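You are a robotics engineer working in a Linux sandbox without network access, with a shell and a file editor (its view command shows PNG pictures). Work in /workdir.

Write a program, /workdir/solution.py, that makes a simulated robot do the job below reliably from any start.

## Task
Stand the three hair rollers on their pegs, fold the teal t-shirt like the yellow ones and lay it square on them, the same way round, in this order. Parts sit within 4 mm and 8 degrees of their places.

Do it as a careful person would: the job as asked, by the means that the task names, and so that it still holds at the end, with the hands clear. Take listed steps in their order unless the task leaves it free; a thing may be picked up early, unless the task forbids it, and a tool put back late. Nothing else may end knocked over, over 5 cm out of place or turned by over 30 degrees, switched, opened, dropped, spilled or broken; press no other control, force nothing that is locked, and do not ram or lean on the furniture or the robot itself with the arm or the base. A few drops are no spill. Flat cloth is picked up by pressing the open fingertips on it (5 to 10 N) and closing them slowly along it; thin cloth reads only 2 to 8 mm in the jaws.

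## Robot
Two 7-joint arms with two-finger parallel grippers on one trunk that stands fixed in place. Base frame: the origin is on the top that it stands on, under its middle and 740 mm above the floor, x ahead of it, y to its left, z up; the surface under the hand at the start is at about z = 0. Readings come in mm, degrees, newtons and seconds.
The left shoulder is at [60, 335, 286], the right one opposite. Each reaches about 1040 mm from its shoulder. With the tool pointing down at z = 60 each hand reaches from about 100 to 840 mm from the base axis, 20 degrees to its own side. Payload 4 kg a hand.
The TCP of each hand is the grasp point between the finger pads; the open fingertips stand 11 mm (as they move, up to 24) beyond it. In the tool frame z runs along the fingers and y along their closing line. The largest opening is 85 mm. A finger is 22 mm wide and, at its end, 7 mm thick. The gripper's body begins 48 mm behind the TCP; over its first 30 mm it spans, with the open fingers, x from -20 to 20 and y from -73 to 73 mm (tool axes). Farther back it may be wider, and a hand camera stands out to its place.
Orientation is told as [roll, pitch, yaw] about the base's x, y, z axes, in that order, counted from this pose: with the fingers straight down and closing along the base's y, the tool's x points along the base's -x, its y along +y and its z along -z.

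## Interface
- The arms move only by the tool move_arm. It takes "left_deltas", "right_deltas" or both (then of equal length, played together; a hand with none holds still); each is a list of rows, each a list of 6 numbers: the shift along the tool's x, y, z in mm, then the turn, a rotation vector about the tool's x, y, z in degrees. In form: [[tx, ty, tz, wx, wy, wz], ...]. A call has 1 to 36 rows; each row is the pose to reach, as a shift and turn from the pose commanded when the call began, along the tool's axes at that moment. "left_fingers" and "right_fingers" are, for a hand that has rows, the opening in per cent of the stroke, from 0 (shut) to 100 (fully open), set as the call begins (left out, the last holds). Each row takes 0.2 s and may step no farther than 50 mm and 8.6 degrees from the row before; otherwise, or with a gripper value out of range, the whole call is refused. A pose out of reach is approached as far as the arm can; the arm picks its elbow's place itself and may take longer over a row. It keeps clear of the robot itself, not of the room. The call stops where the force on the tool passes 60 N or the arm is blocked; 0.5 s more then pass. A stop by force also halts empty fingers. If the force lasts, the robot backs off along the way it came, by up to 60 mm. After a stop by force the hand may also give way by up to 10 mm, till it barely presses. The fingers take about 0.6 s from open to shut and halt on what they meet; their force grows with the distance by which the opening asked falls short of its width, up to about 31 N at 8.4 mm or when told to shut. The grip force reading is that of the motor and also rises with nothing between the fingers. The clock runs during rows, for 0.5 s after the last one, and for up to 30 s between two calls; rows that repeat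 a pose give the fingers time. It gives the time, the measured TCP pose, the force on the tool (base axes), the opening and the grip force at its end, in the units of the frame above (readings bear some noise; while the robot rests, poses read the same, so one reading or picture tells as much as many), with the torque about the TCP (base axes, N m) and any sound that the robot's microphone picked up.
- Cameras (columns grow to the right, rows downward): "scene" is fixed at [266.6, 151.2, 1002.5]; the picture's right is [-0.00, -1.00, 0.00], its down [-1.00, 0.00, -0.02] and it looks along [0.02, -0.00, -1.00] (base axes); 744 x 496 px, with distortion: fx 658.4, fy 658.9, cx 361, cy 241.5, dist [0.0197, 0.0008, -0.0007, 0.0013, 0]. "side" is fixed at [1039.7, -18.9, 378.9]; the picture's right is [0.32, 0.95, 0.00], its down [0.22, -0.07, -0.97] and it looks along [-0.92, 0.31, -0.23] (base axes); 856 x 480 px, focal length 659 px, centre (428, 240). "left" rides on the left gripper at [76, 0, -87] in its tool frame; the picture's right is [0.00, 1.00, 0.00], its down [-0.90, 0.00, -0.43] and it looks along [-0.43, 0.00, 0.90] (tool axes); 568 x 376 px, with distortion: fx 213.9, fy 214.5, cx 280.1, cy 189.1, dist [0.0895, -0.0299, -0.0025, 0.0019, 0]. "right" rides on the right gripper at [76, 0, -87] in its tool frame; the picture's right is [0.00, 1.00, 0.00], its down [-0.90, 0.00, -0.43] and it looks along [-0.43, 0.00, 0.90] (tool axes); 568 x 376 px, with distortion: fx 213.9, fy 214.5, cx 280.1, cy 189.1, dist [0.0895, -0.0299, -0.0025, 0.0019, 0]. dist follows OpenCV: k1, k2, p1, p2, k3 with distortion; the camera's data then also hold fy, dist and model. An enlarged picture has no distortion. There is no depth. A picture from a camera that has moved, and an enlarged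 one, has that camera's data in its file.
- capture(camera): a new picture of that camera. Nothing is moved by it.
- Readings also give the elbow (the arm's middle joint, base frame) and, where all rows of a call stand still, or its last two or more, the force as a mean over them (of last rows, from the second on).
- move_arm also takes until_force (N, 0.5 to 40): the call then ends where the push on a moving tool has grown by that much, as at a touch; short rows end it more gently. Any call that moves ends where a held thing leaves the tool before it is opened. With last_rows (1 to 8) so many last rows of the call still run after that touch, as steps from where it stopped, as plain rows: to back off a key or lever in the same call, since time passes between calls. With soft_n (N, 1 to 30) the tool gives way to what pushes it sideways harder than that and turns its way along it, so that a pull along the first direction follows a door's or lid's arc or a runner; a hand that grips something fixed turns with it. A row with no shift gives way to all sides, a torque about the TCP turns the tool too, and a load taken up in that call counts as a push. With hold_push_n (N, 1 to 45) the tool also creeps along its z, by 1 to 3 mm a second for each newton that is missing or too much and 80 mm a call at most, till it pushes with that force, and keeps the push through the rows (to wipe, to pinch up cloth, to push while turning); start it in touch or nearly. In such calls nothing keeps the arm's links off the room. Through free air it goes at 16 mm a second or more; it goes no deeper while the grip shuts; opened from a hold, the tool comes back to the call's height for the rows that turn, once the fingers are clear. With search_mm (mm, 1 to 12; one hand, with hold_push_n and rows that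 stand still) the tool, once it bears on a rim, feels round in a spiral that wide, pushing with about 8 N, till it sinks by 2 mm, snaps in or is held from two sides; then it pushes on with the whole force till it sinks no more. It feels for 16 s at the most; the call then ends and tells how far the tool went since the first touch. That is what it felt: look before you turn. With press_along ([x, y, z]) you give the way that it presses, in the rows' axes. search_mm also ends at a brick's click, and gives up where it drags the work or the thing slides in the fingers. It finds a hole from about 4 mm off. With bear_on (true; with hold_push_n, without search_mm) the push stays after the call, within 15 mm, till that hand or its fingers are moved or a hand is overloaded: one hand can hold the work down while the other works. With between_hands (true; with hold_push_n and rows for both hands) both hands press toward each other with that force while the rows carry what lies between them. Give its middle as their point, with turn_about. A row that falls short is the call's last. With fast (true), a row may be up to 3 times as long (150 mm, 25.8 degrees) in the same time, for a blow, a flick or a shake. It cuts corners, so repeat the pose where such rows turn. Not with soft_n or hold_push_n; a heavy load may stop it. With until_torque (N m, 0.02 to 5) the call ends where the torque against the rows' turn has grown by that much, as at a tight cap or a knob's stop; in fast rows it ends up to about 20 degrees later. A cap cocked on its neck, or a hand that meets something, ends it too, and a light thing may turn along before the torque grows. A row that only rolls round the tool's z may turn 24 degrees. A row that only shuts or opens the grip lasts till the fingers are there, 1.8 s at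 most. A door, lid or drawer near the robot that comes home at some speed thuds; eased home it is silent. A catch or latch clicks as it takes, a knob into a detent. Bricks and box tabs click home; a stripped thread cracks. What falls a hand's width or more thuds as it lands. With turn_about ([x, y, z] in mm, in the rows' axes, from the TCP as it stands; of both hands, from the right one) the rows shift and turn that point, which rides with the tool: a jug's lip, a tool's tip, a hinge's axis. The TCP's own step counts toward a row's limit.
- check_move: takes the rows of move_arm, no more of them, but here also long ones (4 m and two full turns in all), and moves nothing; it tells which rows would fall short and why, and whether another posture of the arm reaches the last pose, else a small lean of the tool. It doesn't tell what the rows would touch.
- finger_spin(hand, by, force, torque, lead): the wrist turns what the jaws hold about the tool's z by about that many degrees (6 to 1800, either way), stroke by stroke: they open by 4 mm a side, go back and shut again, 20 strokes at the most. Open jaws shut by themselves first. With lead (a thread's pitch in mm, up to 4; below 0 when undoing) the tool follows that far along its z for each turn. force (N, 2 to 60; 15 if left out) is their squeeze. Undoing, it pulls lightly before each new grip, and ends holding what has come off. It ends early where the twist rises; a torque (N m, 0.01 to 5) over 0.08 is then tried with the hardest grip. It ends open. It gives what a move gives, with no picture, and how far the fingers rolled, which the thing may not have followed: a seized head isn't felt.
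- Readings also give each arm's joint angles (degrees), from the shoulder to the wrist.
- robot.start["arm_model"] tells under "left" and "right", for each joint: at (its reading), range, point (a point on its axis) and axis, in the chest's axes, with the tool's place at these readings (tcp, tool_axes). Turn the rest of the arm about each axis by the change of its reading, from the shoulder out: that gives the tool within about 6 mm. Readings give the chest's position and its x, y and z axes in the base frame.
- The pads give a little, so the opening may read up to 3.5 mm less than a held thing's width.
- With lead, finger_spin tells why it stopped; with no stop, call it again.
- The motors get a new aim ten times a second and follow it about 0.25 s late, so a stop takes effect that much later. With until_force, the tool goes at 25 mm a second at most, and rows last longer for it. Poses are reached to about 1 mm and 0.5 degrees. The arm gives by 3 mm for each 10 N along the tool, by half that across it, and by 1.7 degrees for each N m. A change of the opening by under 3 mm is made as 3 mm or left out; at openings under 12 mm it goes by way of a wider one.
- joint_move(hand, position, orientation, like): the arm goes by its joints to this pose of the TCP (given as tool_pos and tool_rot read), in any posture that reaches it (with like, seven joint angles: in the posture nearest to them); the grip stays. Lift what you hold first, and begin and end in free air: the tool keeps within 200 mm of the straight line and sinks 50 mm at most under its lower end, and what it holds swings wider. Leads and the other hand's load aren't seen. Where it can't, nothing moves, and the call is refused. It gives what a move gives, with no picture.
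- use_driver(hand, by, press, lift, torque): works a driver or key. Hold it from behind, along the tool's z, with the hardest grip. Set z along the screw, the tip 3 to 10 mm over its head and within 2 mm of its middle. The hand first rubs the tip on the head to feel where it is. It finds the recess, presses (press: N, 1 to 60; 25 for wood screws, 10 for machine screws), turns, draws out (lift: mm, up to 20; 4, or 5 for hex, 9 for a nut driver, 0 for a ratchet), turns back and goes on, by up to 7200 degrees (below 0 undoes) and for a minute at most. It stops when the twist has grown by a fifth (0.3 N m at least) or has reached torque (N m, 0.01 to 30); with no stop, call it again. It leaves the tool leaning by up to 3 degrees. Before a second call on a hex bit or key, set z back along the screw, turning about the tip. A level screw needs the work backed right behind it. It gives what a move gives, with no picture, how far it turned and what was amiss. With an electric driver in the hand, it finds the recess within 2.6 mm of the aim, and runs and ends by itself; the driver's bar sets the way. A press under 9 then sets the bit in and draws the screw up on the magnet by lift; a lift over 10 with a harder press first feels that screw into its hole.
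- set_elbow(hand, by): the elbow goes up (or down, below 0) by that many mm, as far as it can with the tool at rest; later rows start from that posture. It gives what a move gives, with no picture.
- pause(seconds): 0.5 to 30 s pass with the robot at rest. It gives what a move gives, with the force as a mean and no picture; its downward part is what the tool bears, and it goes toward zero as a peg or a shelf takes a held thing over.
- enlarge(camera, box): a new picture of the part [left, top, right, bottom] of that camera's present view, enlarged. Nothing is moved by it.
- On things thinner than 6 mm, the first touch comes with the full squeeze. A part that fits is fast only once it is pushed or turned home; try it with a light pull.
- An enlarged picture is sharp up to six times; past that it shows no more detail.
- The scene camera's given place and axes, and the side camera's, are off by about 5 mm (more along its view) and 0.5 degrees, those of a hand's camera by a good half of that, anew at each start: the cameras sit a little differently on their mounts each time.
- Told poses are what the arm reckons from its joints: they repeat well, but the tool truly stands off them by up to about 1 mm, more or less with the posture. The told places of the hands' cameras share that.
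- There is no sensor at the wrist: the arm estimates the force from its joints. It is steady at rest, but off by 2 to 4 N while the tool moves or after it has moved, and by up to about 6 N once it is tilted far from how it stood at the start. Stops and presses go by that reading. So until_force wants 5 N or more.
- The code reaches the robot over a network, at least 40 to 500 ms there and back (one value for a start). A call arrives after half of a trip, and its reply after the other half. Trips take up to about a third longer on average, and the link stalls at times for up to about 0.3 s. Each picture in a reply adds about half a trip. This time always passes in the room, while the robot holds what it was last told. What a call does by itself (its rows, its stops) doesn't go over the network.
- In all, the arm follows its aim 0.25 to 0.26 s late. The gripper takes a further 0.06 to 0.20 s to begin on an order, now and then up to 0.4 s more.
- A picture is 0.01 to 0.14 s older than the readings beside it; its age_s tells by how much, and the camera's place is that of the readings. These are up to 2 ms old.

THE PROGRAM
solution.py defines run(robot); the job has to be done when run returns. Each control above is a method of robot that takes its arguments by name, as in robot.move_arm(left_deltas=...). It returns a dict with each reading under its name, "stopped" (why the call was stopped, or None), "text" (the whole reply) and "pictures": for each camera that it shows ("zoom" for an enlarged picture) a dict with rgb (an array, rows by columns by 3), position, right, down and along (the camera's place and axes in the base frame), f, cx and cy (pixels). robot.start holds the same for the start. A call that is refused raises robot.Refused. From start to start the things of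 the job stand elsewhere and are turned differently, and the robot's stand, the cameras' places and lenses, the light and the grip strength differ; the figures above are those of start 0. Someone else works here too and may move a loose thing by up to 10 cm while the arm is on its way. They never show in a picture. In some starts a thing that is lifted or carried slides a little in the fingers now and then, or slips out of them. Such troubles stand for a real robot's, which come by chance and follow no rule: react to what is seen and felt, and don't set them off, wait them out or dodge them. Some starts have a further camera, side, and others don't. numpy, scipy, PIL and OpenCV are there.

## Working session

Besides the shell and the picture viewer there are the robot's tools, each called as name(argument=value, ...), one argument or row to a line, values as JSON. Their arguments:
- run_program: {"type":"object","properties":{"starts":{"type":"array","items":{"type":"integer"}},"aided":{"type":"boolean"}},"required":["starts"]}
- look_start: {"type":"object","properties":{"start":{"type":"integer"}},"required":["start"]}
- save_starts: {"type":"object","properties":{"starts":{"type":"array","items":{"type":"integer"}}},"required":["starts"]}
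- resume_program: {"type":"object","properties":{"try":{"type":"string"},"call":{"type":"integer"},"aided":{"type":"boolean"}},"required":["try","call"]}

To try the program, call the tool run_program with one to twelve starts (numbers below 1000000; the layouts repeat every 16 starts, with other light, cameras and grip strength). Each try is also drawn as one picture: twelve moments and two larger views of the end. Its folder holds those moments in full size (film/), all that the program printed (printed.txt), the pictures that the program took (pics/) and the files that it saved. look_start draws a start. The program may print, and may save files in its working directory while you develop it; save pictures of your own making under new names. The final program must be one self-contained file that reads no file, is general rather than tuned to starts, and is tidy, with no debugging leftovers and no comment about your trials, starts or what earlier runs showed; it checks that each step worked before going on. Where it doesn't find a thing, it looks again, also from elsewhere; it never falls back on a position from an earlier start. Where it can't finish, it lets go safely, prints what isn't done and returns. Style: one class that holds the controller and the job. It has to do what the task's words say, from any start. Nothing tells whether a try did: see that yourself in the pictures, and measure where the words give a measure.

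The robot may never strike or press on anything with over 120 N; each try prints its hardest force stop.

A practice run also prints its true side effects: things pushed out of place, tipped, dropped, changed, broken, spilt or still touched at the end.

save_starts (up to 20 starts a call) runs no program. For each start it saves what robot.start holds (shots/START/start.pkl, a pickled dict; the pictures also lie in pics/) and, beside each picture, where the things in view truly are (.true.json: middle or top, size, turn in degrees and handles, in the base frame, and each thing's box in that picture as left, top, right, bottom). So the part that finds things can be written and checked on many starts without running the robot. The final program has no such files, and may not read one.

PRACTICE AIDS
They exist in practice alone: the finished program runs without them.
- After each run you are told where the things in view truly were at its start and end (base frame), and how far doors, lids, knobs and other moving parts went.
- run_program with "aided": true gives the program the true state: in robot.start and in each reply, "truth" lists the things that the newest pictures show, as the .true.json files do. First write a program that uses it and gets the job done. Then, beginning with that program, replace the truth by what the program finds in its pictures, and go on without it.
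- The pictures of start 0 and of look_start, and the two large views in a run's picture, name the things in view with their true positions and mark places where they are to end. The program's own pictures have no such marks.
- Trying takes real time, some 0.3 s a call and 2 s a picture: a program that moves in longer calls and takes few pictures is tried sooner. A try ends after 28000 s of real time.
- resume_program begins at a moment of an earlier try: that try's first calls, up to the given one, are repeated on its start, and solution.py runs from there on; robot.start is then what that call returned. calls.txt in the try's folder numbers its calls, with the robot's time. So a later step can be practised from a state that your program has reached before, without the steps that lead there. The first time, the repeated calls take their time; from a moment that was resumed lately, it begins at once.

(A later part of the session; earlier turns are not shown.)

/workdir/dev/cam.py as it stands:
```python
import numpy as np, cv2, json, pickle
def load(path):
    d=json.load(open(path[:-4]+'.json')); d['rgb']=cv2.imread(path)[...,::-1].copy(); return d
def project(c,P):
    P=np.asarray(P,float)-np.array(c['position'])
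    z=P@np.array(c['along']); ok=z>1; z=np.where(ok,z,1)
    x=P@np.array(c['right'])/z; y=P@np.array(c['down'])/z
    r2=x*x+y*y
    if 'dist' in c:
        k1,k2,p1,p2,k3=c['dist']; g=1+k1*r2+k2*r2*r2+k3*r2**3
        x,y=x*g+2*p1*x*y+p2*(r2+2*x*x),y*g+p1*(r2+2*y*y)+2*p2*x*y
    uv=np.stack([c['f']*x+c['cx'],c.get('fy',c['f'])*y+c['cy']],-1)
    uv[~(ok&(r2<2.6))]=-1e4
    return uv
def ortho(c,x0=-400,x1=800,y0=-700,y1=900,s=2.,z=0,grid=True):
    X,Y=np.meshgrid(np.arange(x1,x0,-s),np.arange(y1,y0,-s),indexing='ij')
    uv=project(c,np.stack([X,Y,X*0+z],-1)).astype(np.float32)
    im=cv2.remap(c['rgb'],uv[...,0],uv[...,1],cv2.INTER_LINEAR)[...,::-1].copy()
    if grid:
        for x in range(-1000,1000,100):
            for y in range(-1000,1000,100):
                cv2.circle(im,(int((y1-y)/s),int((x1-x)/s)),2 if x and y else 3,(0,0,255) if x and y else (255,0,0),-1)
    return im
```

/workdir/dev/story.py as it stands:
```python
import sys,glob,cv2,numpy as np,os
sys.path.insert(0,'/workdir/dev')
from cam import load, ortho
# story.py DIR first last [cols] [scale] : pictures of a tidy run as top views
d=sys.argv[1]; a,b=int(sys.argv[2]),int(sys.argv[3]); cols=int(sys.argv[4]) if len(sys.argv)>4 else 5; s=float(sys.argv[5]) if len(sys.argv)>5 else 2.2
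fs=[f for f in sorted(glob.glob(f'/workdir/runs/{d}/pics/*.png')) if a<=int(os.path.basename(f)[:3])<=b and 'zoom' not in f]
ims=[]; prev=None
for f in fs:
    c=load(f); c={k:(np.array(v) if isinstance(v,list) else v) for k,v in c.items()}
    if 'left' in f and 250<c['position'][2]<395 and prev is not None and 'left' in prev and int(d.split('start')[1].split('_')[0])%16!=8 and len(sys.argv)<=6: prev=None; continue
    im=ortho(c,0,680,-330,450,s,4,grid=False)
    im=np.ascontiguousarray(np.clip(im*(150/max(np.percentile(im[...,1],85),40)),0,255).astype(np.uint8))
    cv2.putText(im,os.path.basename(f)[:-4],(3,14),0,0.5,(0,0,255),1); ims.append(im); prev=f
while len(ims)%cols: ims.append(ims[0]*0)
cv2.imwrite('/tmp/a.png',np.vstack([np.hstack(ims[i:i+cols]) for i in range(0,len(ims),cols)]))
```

View /tmp/a.png

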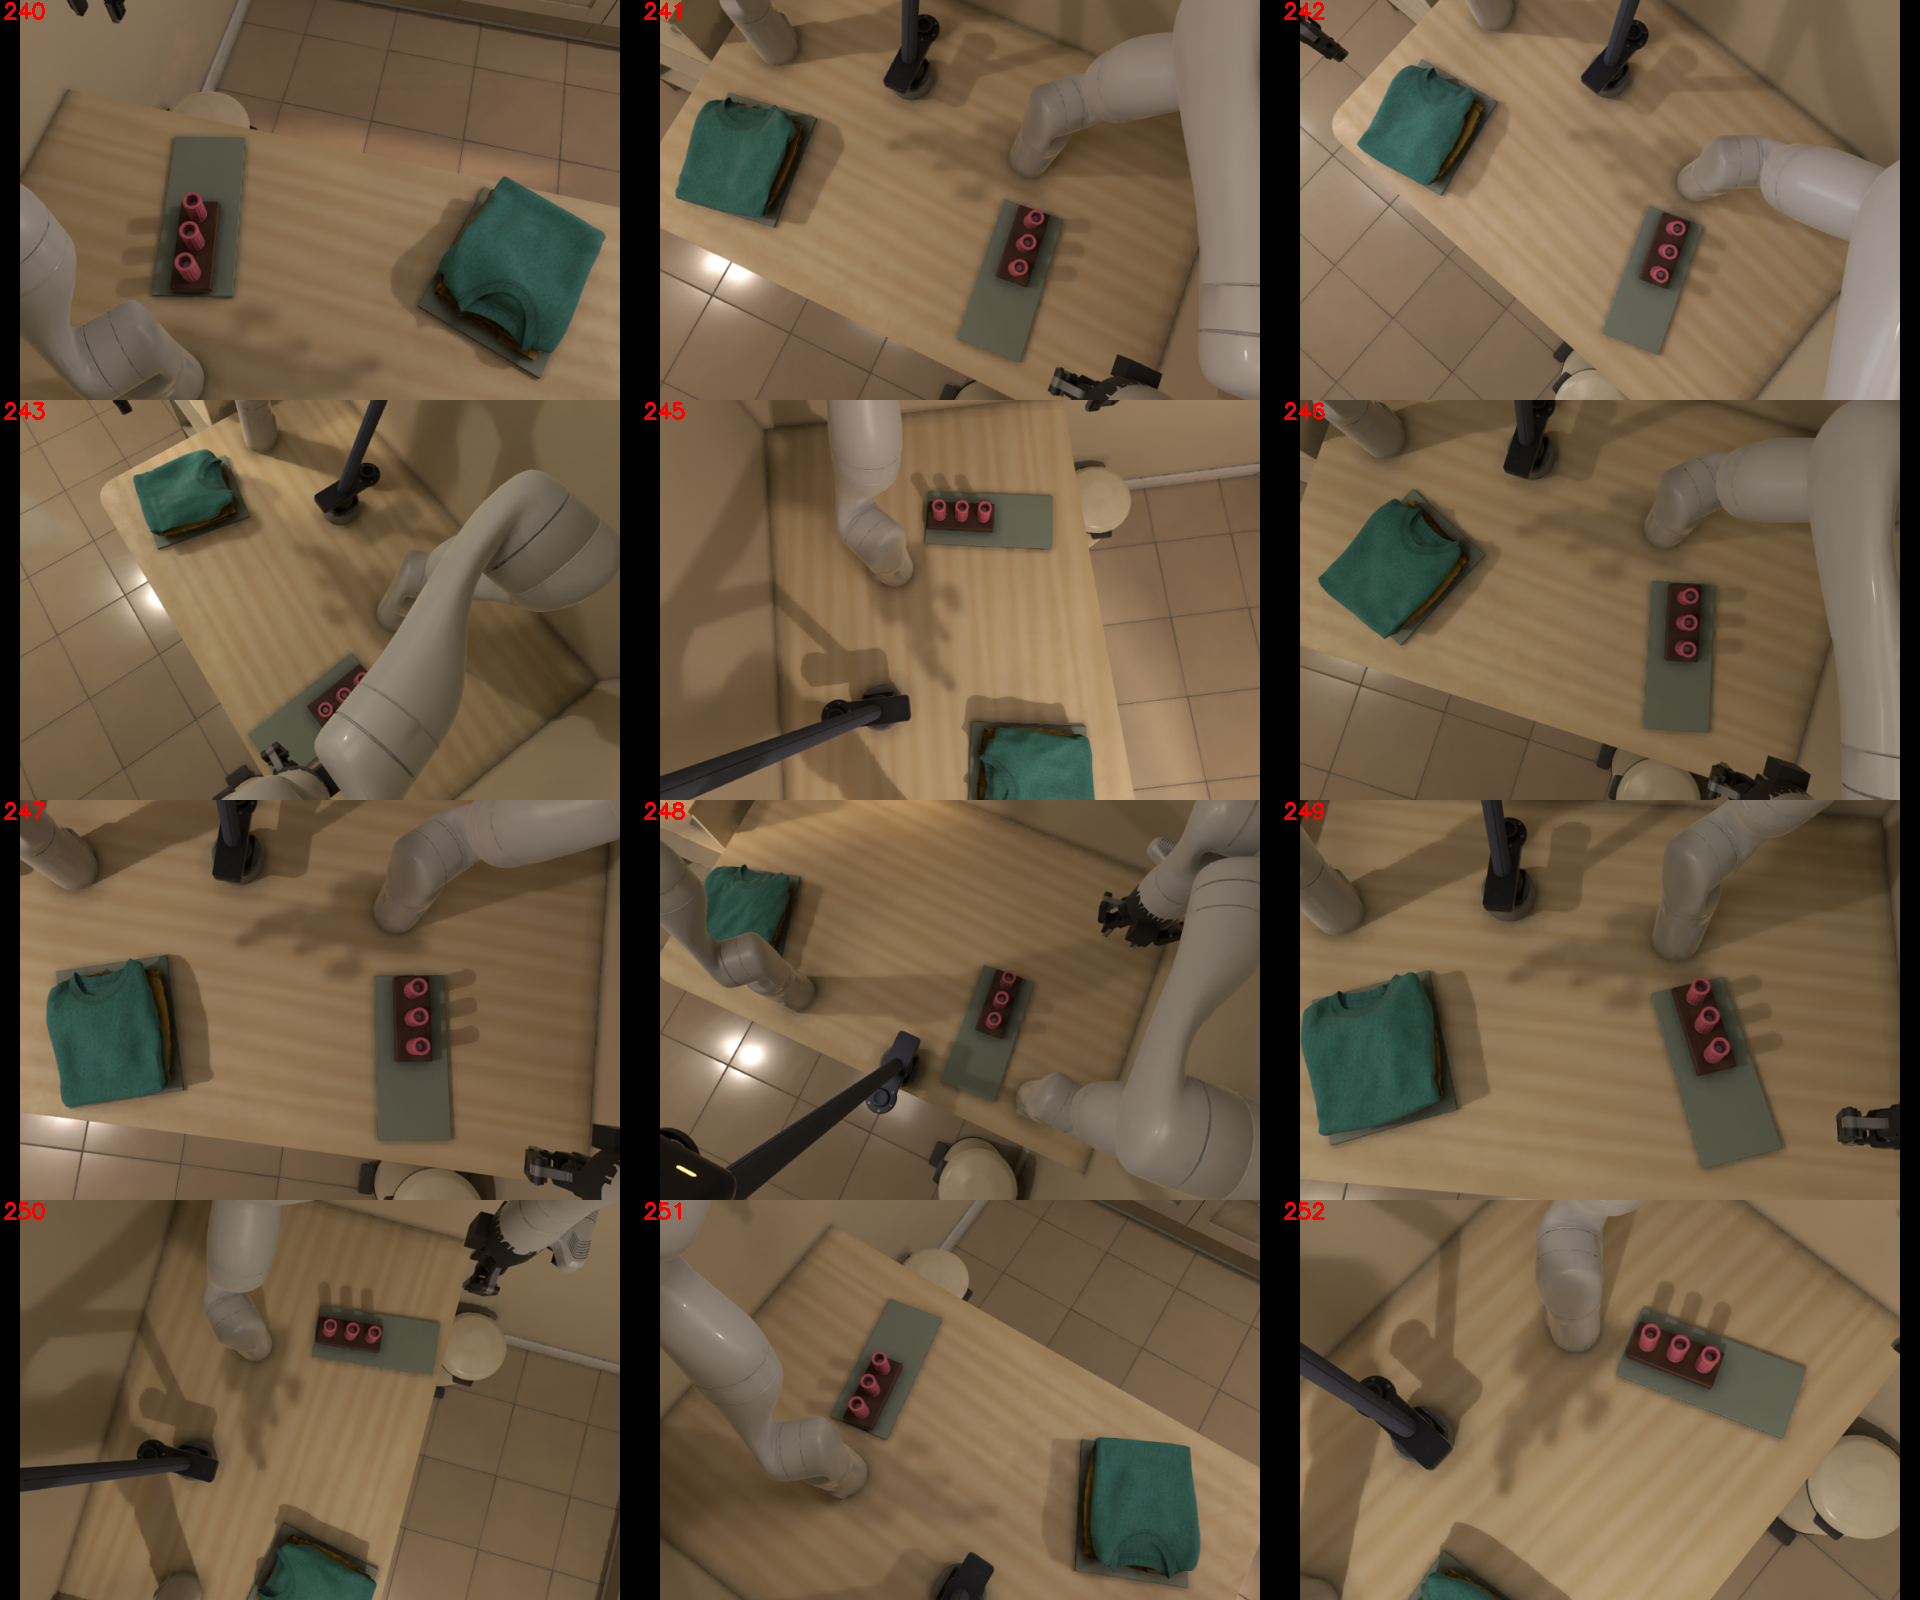

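View /workdir/runs/056_start248/film.png

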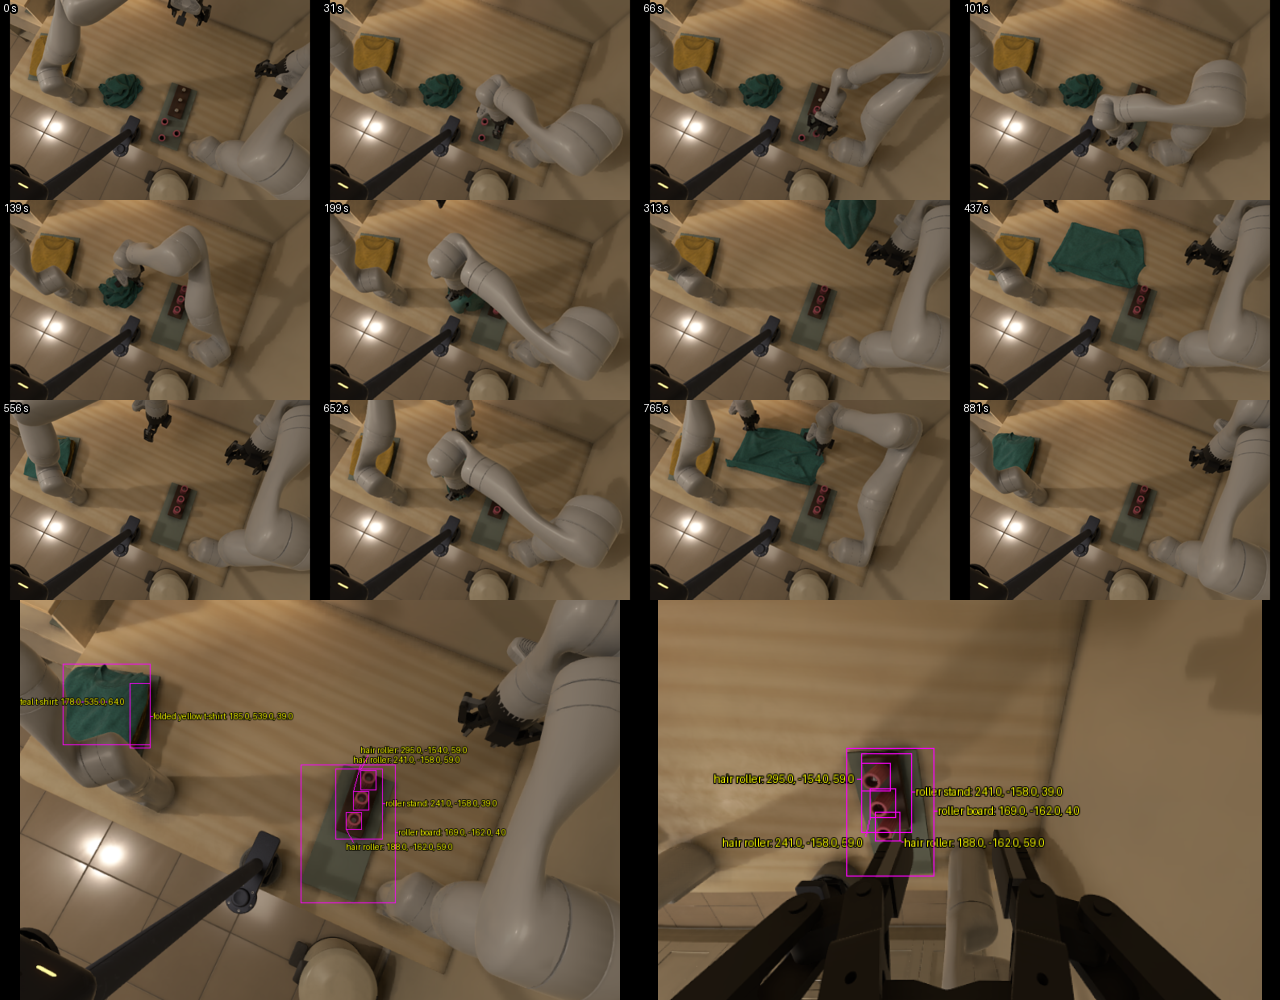

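```bash
cd /workdir && ls runs | cut -c1-3 | sort | uniq -c | tr '\n' ' '; python3 dev/endv.py 051 052 050 049 048; grep -h "^strip\|^final" runs/05[02]*/log.txt | cut -c1-200
```

```text
      1 002       3 003       5 004       8 005       6 006       1 007       6 008       2 009       4 010       2 011       8 012       1 013       1 014       1 015       1 016       1 017       1 018       6 019       4 020      12 021      12 022       6 023       7 024      12 025      12 026      12 027      12 028       4 029       3 030      12 031       1 032       1 033       1 034       1 035       1 036       1 037       1 038       1 039       1 040      10 041       4 042       6 043       1 044       1 045       1 046       1 047       9 048       5 049       4 050      12 051      12 052       1 053       1 054       1 055      12 056 051_start224 u [-96. -89. 102. 115.] v [-121. -105.  116.  120.] fill 0.90 w [192, 193, 200, 207, 204]
051_start226 u [-126. -113.   91.  103.] v [-134. -117.  109.  117.] fill 0.85 w [203, 203, 213, 224, 217]
051_start227 u [-105.  -97.   96.  104.] v [-121. -107.  120.  128.] fill 0.92 w [200, 193, 199, 208, 204]
051_start228 u [-111. -101.   94.  102.] v [-126. -108.  122.  129.] fill 0.89 w [192, 195, 207, 211, 208]
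051_start229 u [-115. -104.   89.  100.] v [-116. -100.  119.  124.] fill 0.87 w [193, 199, 198, 212, 207]
051_start230 u [-105.  -97.  107.  120.] v [-120. -104.  124.  132.] fill 0.87 w [196, 206, 218, 223, 212]
051_start231 u [-101.  -95.   95.  103.] v [-126. -108.  114.  121.] fill 0.91 w [191, 197, 200, 201, 195]
051_start232 u [-94. -88. 108. 122.] v [-134. -117.  113.  123.] fill 0.86 w [188, 192, 200, 215, 208]
051_start233 u [-110. -104.   82.   92.] v [-120. -106.  117.  127.] fill 0.90 w [192, 194, 192, 200, 193]
051_start234 u [-124. -111.   97.  111.] v [-114.  -95.  126.  135.] fill 0.82 w [192, 201, 225, 234, 212]
051_start239 u [-98. -90. 109. 121.] v [-124. -110.  116.  123.] fill 0.89 w [192, 194, 207, 219, 217]
052_start13 u [-107.  -97.   94.  107.] v [-120. -105.  112.  122.] fill 0.86 w [198, 196, 204, 205, 183]
052_start19 u [-104.  -97.   92.  105.] v [-125. -111.  116.  126.] fill 0.88 w [193, 193, 200, 205, 200]
052_start3 u [-104.  -95.   98.  106.] v [-127. -113.  108.  116.] fill 0.91 w [196, 193, 200, 208, 208]
052_start35 u [-106.  -97.  113.  128.] v [-126. -109.  114.  122.] fill 0.86 w [199, 208, 223, 232, 220]
052_start51 u [-97. -91. 103. 115.] v [-122. -108.  120.  126.] fill 0.90 w [196, 198, 207, 210, 200]
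052_start61 u [-101.  -95.   95.  104.] v [-124. -108.  117.  126.] fill 0.90 w [192, 195, 200, 202, 189]
048_start0 u [145. 147. 170. 170.] v [-169. -163.  -39.  -29.] fill 0.79 w [0, 0, 0, 22, 21]
048_start14 u [149. 151. 170. 170.] v [ 66.  67. 101. 104.] fill 0.66 w [8, 0, 0, 0, 0]
048_start5 u [163. 163. 170. 170.] v [-56. -52.  -7.  -4.] fill 0.64 w [0, 0, 0, 2, 0]
048_start6 u [165. 165. 170. 170.] v [-111. -108.  -72.  -69.] fill 0.86 w [0, 0, 0, 0, 3]
strip [112.0, 64.3, 8.0] 180.59 465.66 crooked 5.04 off 16.0 front 5.06 skew 11.35 creased 3.7
strip [103.6, 67.9, 7.0] 185.34 472.91 crooked 8.5 off 3.5 front 4.43 skew 2.72 creased 2.34
final [[-101.6, -113.6], [102.5, 118.9]] [[-99.5, -107.3], [95.9, 115.6]] 11.69 6.68 5.29 0.0 creased 1.7
strip [109.7, 69.0, 8.0] 175.17 468.17 crooked 8.07 off 6.5 front 3.19 skew 0.54 creased 1.96
strip [104.6, 72.7, 6.0] 183.57 465.09 crooked 6.68 off 1.0 front 3.43 skew 2.63 creased 1.84
final [[-102.3, -121.2], [100.0, 120.7]] [[-99.5, -114.6], [95.6, 118.9]] 10.36 6.57 5.66 0.0 creased 2.13
strip [113.3, 71.9, 6.0] 179.57 453.66 crooked 7.74 off 5.0 front 5.29 skew 8.6 creased 3.01
strip [106.6, 76.7, 6.0] 184.63 457.68 crooked 9.82 off 5.0 front 5.74 skew 7.03 creased 6.29
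strip [109.5, 72.0, 7.0] 173.98 463.58 crooked 7.84 off 1.0 front 3.55 skew 4.95 creased 2.1
strip [108.5, 63.3, 8.0] 175.52 463.14 crooked 6.53 off 1.0 front 3.49 skew 5.33 creased 2.29
strip [111.4, 62.7, 8.0] 186.07 463.91 crooked 7.39 off 7.5 front 2.94 skew 0.05 creased 2.36
strip [107.4, 63.7, 7.0] 190.27 463.66 crooked 12.06 off 4.5 front 4.16 skew 3.06 creased 6.62
strip [107.1, 65.7, 7.0] 191.29 463.46 crooked 11.21 off 7.0 front 1.49 skew 3.41 creased 6.3
strip [110.5, 65.9, 8.0] 183.61 463.88 crooked 6.03 off 6.5 front 4.65 skew 7.11 creased 2.65
final [[-107.5, -115.6], [98.7, 119.2]] [[-101.6, -111.9], [97.6, 116.4]] 8.44 5.94 5.55 0.0 creased 1.75
strip [121.4, 67.7, 8.0] 182.5 455.58 crooked 6.25 off 4.0 front 3.85 skew 0.54 creased 2.45
strip [113.0, 64.7, 8.0] 181.93 465.85 crooked 6.4 off 6.0 front 3.79 skew 1.09 creased 2.95
strip [111.9, 71.9, 7.0] 182.98 468.52 crooked 7.58 off 4.5 front 3.37 skew 5.92 creased 4.03
final [[-109.6, -122.7], [119.3, 116.4]] [[-104.2, -114.2], [110.1, 115.3]] 16.91 9.22 4.76 0.0 creased 1.76
strip [107.4, 72.3, 7.0] 176.52 463.16 crooked 7.15 off 0.5 front 2.42 skew 8.67 creased 3.19
strip [109.1, 62.7, 8.0] 182.24 467.78 crooked 6.01 off 6.5 front 2.29 skew 1.17 creased 4.82
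strip [103.2, 62.6, 7.0] 191.94 467.26 crooked 12.23 off 11.5 front 3.44 skew 11.39 creased 3.28
strip [101.5, 64.6, 6.0] 204.79 468.36 crooked 19.3 off 6.5 front 4.72 skew 3.26 creased 4.07
strip [104.9, 64.9, 8.0] 176.54 466.94 crooked 6.36 off 2.5 front 3.82 skew 8.74 creased 2.38
strip [102.2, 61.2, 8.0] 180.72 473.29 crooked 7.03 off 3.5 front 3.55 skew 3.91 creased 2.23
strip [108.0, 59.4, 7.0] 192.84 471.58 crooked 11.32 off 11.0 front 3.31 skew 0.03 creased 7.13
strip [110.4, 66.3, 6.0] 191.29 463.55 crooked 10.29 off 6.0 front 3.98 skew 6.3 creased 7.81
strip [112.2, 66.5, 8.0] 173.59 463.95 crooked 5.81 off 2.5 front 3.99 skew 5.68 creased 2.11
strip [110.8, 70.2, 7.0] 178.92 463.59 crooked 4.11 off 0.5 front 3.72 skew 3.24 creased 1.85
strip [106.2, 67.8, 7.0] 180.92 466.56 crooked 6.0 off 7.0 front 3.48 skew 11.63 creased 2.46
final [[-102.1, -118.0], [105.8, 122.6]] [[-98.3, -111.9], [100.8, 121.0]] 7.67 6.06 5.26 0.0 creased 1.62
strip [112.3, 68.3, 7.0] 183.53 459.94 crooked 4.26 off 2.0 front 2.96 skew 3.97 creased 2.51
strip [115.8, 64.4, 8.0] 184.38 459.35 crooked 7.05 off 1.0 front 3.71 skew 8.46 creased 2.57
strip [104.2, 65.0, 7.0] 181.74 469.46 crooked 7.03 off 3.5 front 3.16 skew 2.72 creased 2.74
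final [[-102.9, -118.8], [96.9, 119.5]] [[-99.6, -112.4], [95.1, 117.5]] 12.26 6.39 5.06 0.0 creased 1.74
```

```bash
cd /workdir && ls runs/*/log.txt | wc -l; grep -H "left the tool" runs/*/log.txt | cut -c1-150 | awk '{print $1,$4,$5,$6,$7,$8,$9,$10}' | head -60; echo; grep -H "thud" runs/*/log.txt | cut -c1-200; grep -H "depth after search" runs/*/log.txt | wc -l; grep -h "^depth " runs/*/log.txt | awk '{print int($NF)}' | sort -n | uniq -c | tr '\n' ';'; cat runs/*/printed.txt | grep -i "not done" | cut -c1-160 | sort | uniq -c
```

```text
226
runs/004_start7/log.txt:mv dt=3.1 real=30.2 l [349.8, 399.8, 559.7] F[-1.1,
runs/020_start0/log.txt:#92 t=201.2 dt=1.3 real=29 L 415,135,195 F2,0,0 w0.0
runs/020_start7/log.txt:#150 t=309.3 dt=2.1 real=33 L 618,43,430 F-2,0,-0 w0.0
runs/022_start19/log.txt:#61 t=93.4 dt=2.9 real=101 L 450,488,400 F-0,0,-0 w85.3
runs/027_start69/log.txt:#390 t=699.8 dt=1.3 real=11 R 419,32,401 F0,-2,0 w69.9
runs/031_start201/log.txt:#132 t=270.8 dt=2.8 real=34 L 572,38,428 F-0,0,-1 w2.7
runs/052_start10/log.txt:#111 t=195.6 dt=2.8 real=22 L 585,37,430 F1,-1,0 w0.0
runs/052_start10/log.txt:#234 t=476.9 dt=6.5 real=36 L 401,254,96 F-0,0,0 w61.6
runs/052_start13/log.txt:#103 t=212.8 dt=7.8 real=70 L 480,420,471 F-1,-1,-1 w0.0

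runs/026_start58/log.txt:#75 move n=4 t=140.5 dt=3.0 real=51 R 420,30,402 F1,2,-0 w70.0 E211,-199 J42,28,-5,52,3,100,-26  heard: thud
runs/052_start10/log.txt:#209 move n=7 t=417.6 dt=2.7 real=19 R 491,279,666 F-2,-4,1 w3.2 E225,-207 J39,30,-43,38,36,54,-13  heard: thud
11
      1 22;      1 23;      5 25;     18 26;    133 27;    114 28;      3 29;      1 30;      1 32;      1 33;      2 50;      1 57;      1 58;      1 62;      7 65;      1 66;      1 68;      2 69;      2 Not done: fold the teal shirt onto the yellow ones (the teal shirt does not lie neatly folded on the pile)
      1 Not done: stand the hair rollers on their pegs; fold the teal shirt onto the yellow ones (the roller stand was not found)
```

```bash
cd /workdir && ls runs/056_start248/pics | grep png | tr '\n' ' '; python3 dev/story.py 056_start248 130 420 7 2.9 all
```

```text
000_left.png 000_right.png 000_scene.png 000_side.png 003_scene.png 009_right.png 010_scene.png 012_right.png 015_right.png 019_right.png 026_right.png 034_right.png 035_scene.png 037_right.png 045_right.png 053_right.png 054_scene.png 057_right.png 065_right.png 073_right.png 074_scene.png 076_left.png 077_zoom.png 081_left.png 084_left.png 095_left.png 102_left.png 105_left.png 115_left.png 122_left.png 124_left.png 134_left.png 145_right.png 158_left.png 168_right.png 179_right.png 190_left.png 201_right.png 216_left.png 218_left.png 219_zoom.png 232_left.png 234_left.png 235_zoom.png 249_left.png 251_left.png 252_zoom.png 254_left.png 266_left.png 267_zoom.png 272_left.png 274_left.png 275_scene.png 277_left.png 279_right.png 282_left.png 284_right.png 286_left.png 295_right.png 306_right.png 315_left.png 326_right.png 336_left.png 346_right.png 359_left.png 361_left.png 362_zoom.png 375_left.png 377_left.png 378_zoom.png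 392_left.png 394_left.png 395_zoom.png 397_left.png 409_left.png 410_zoom.png 413_right.png 
```

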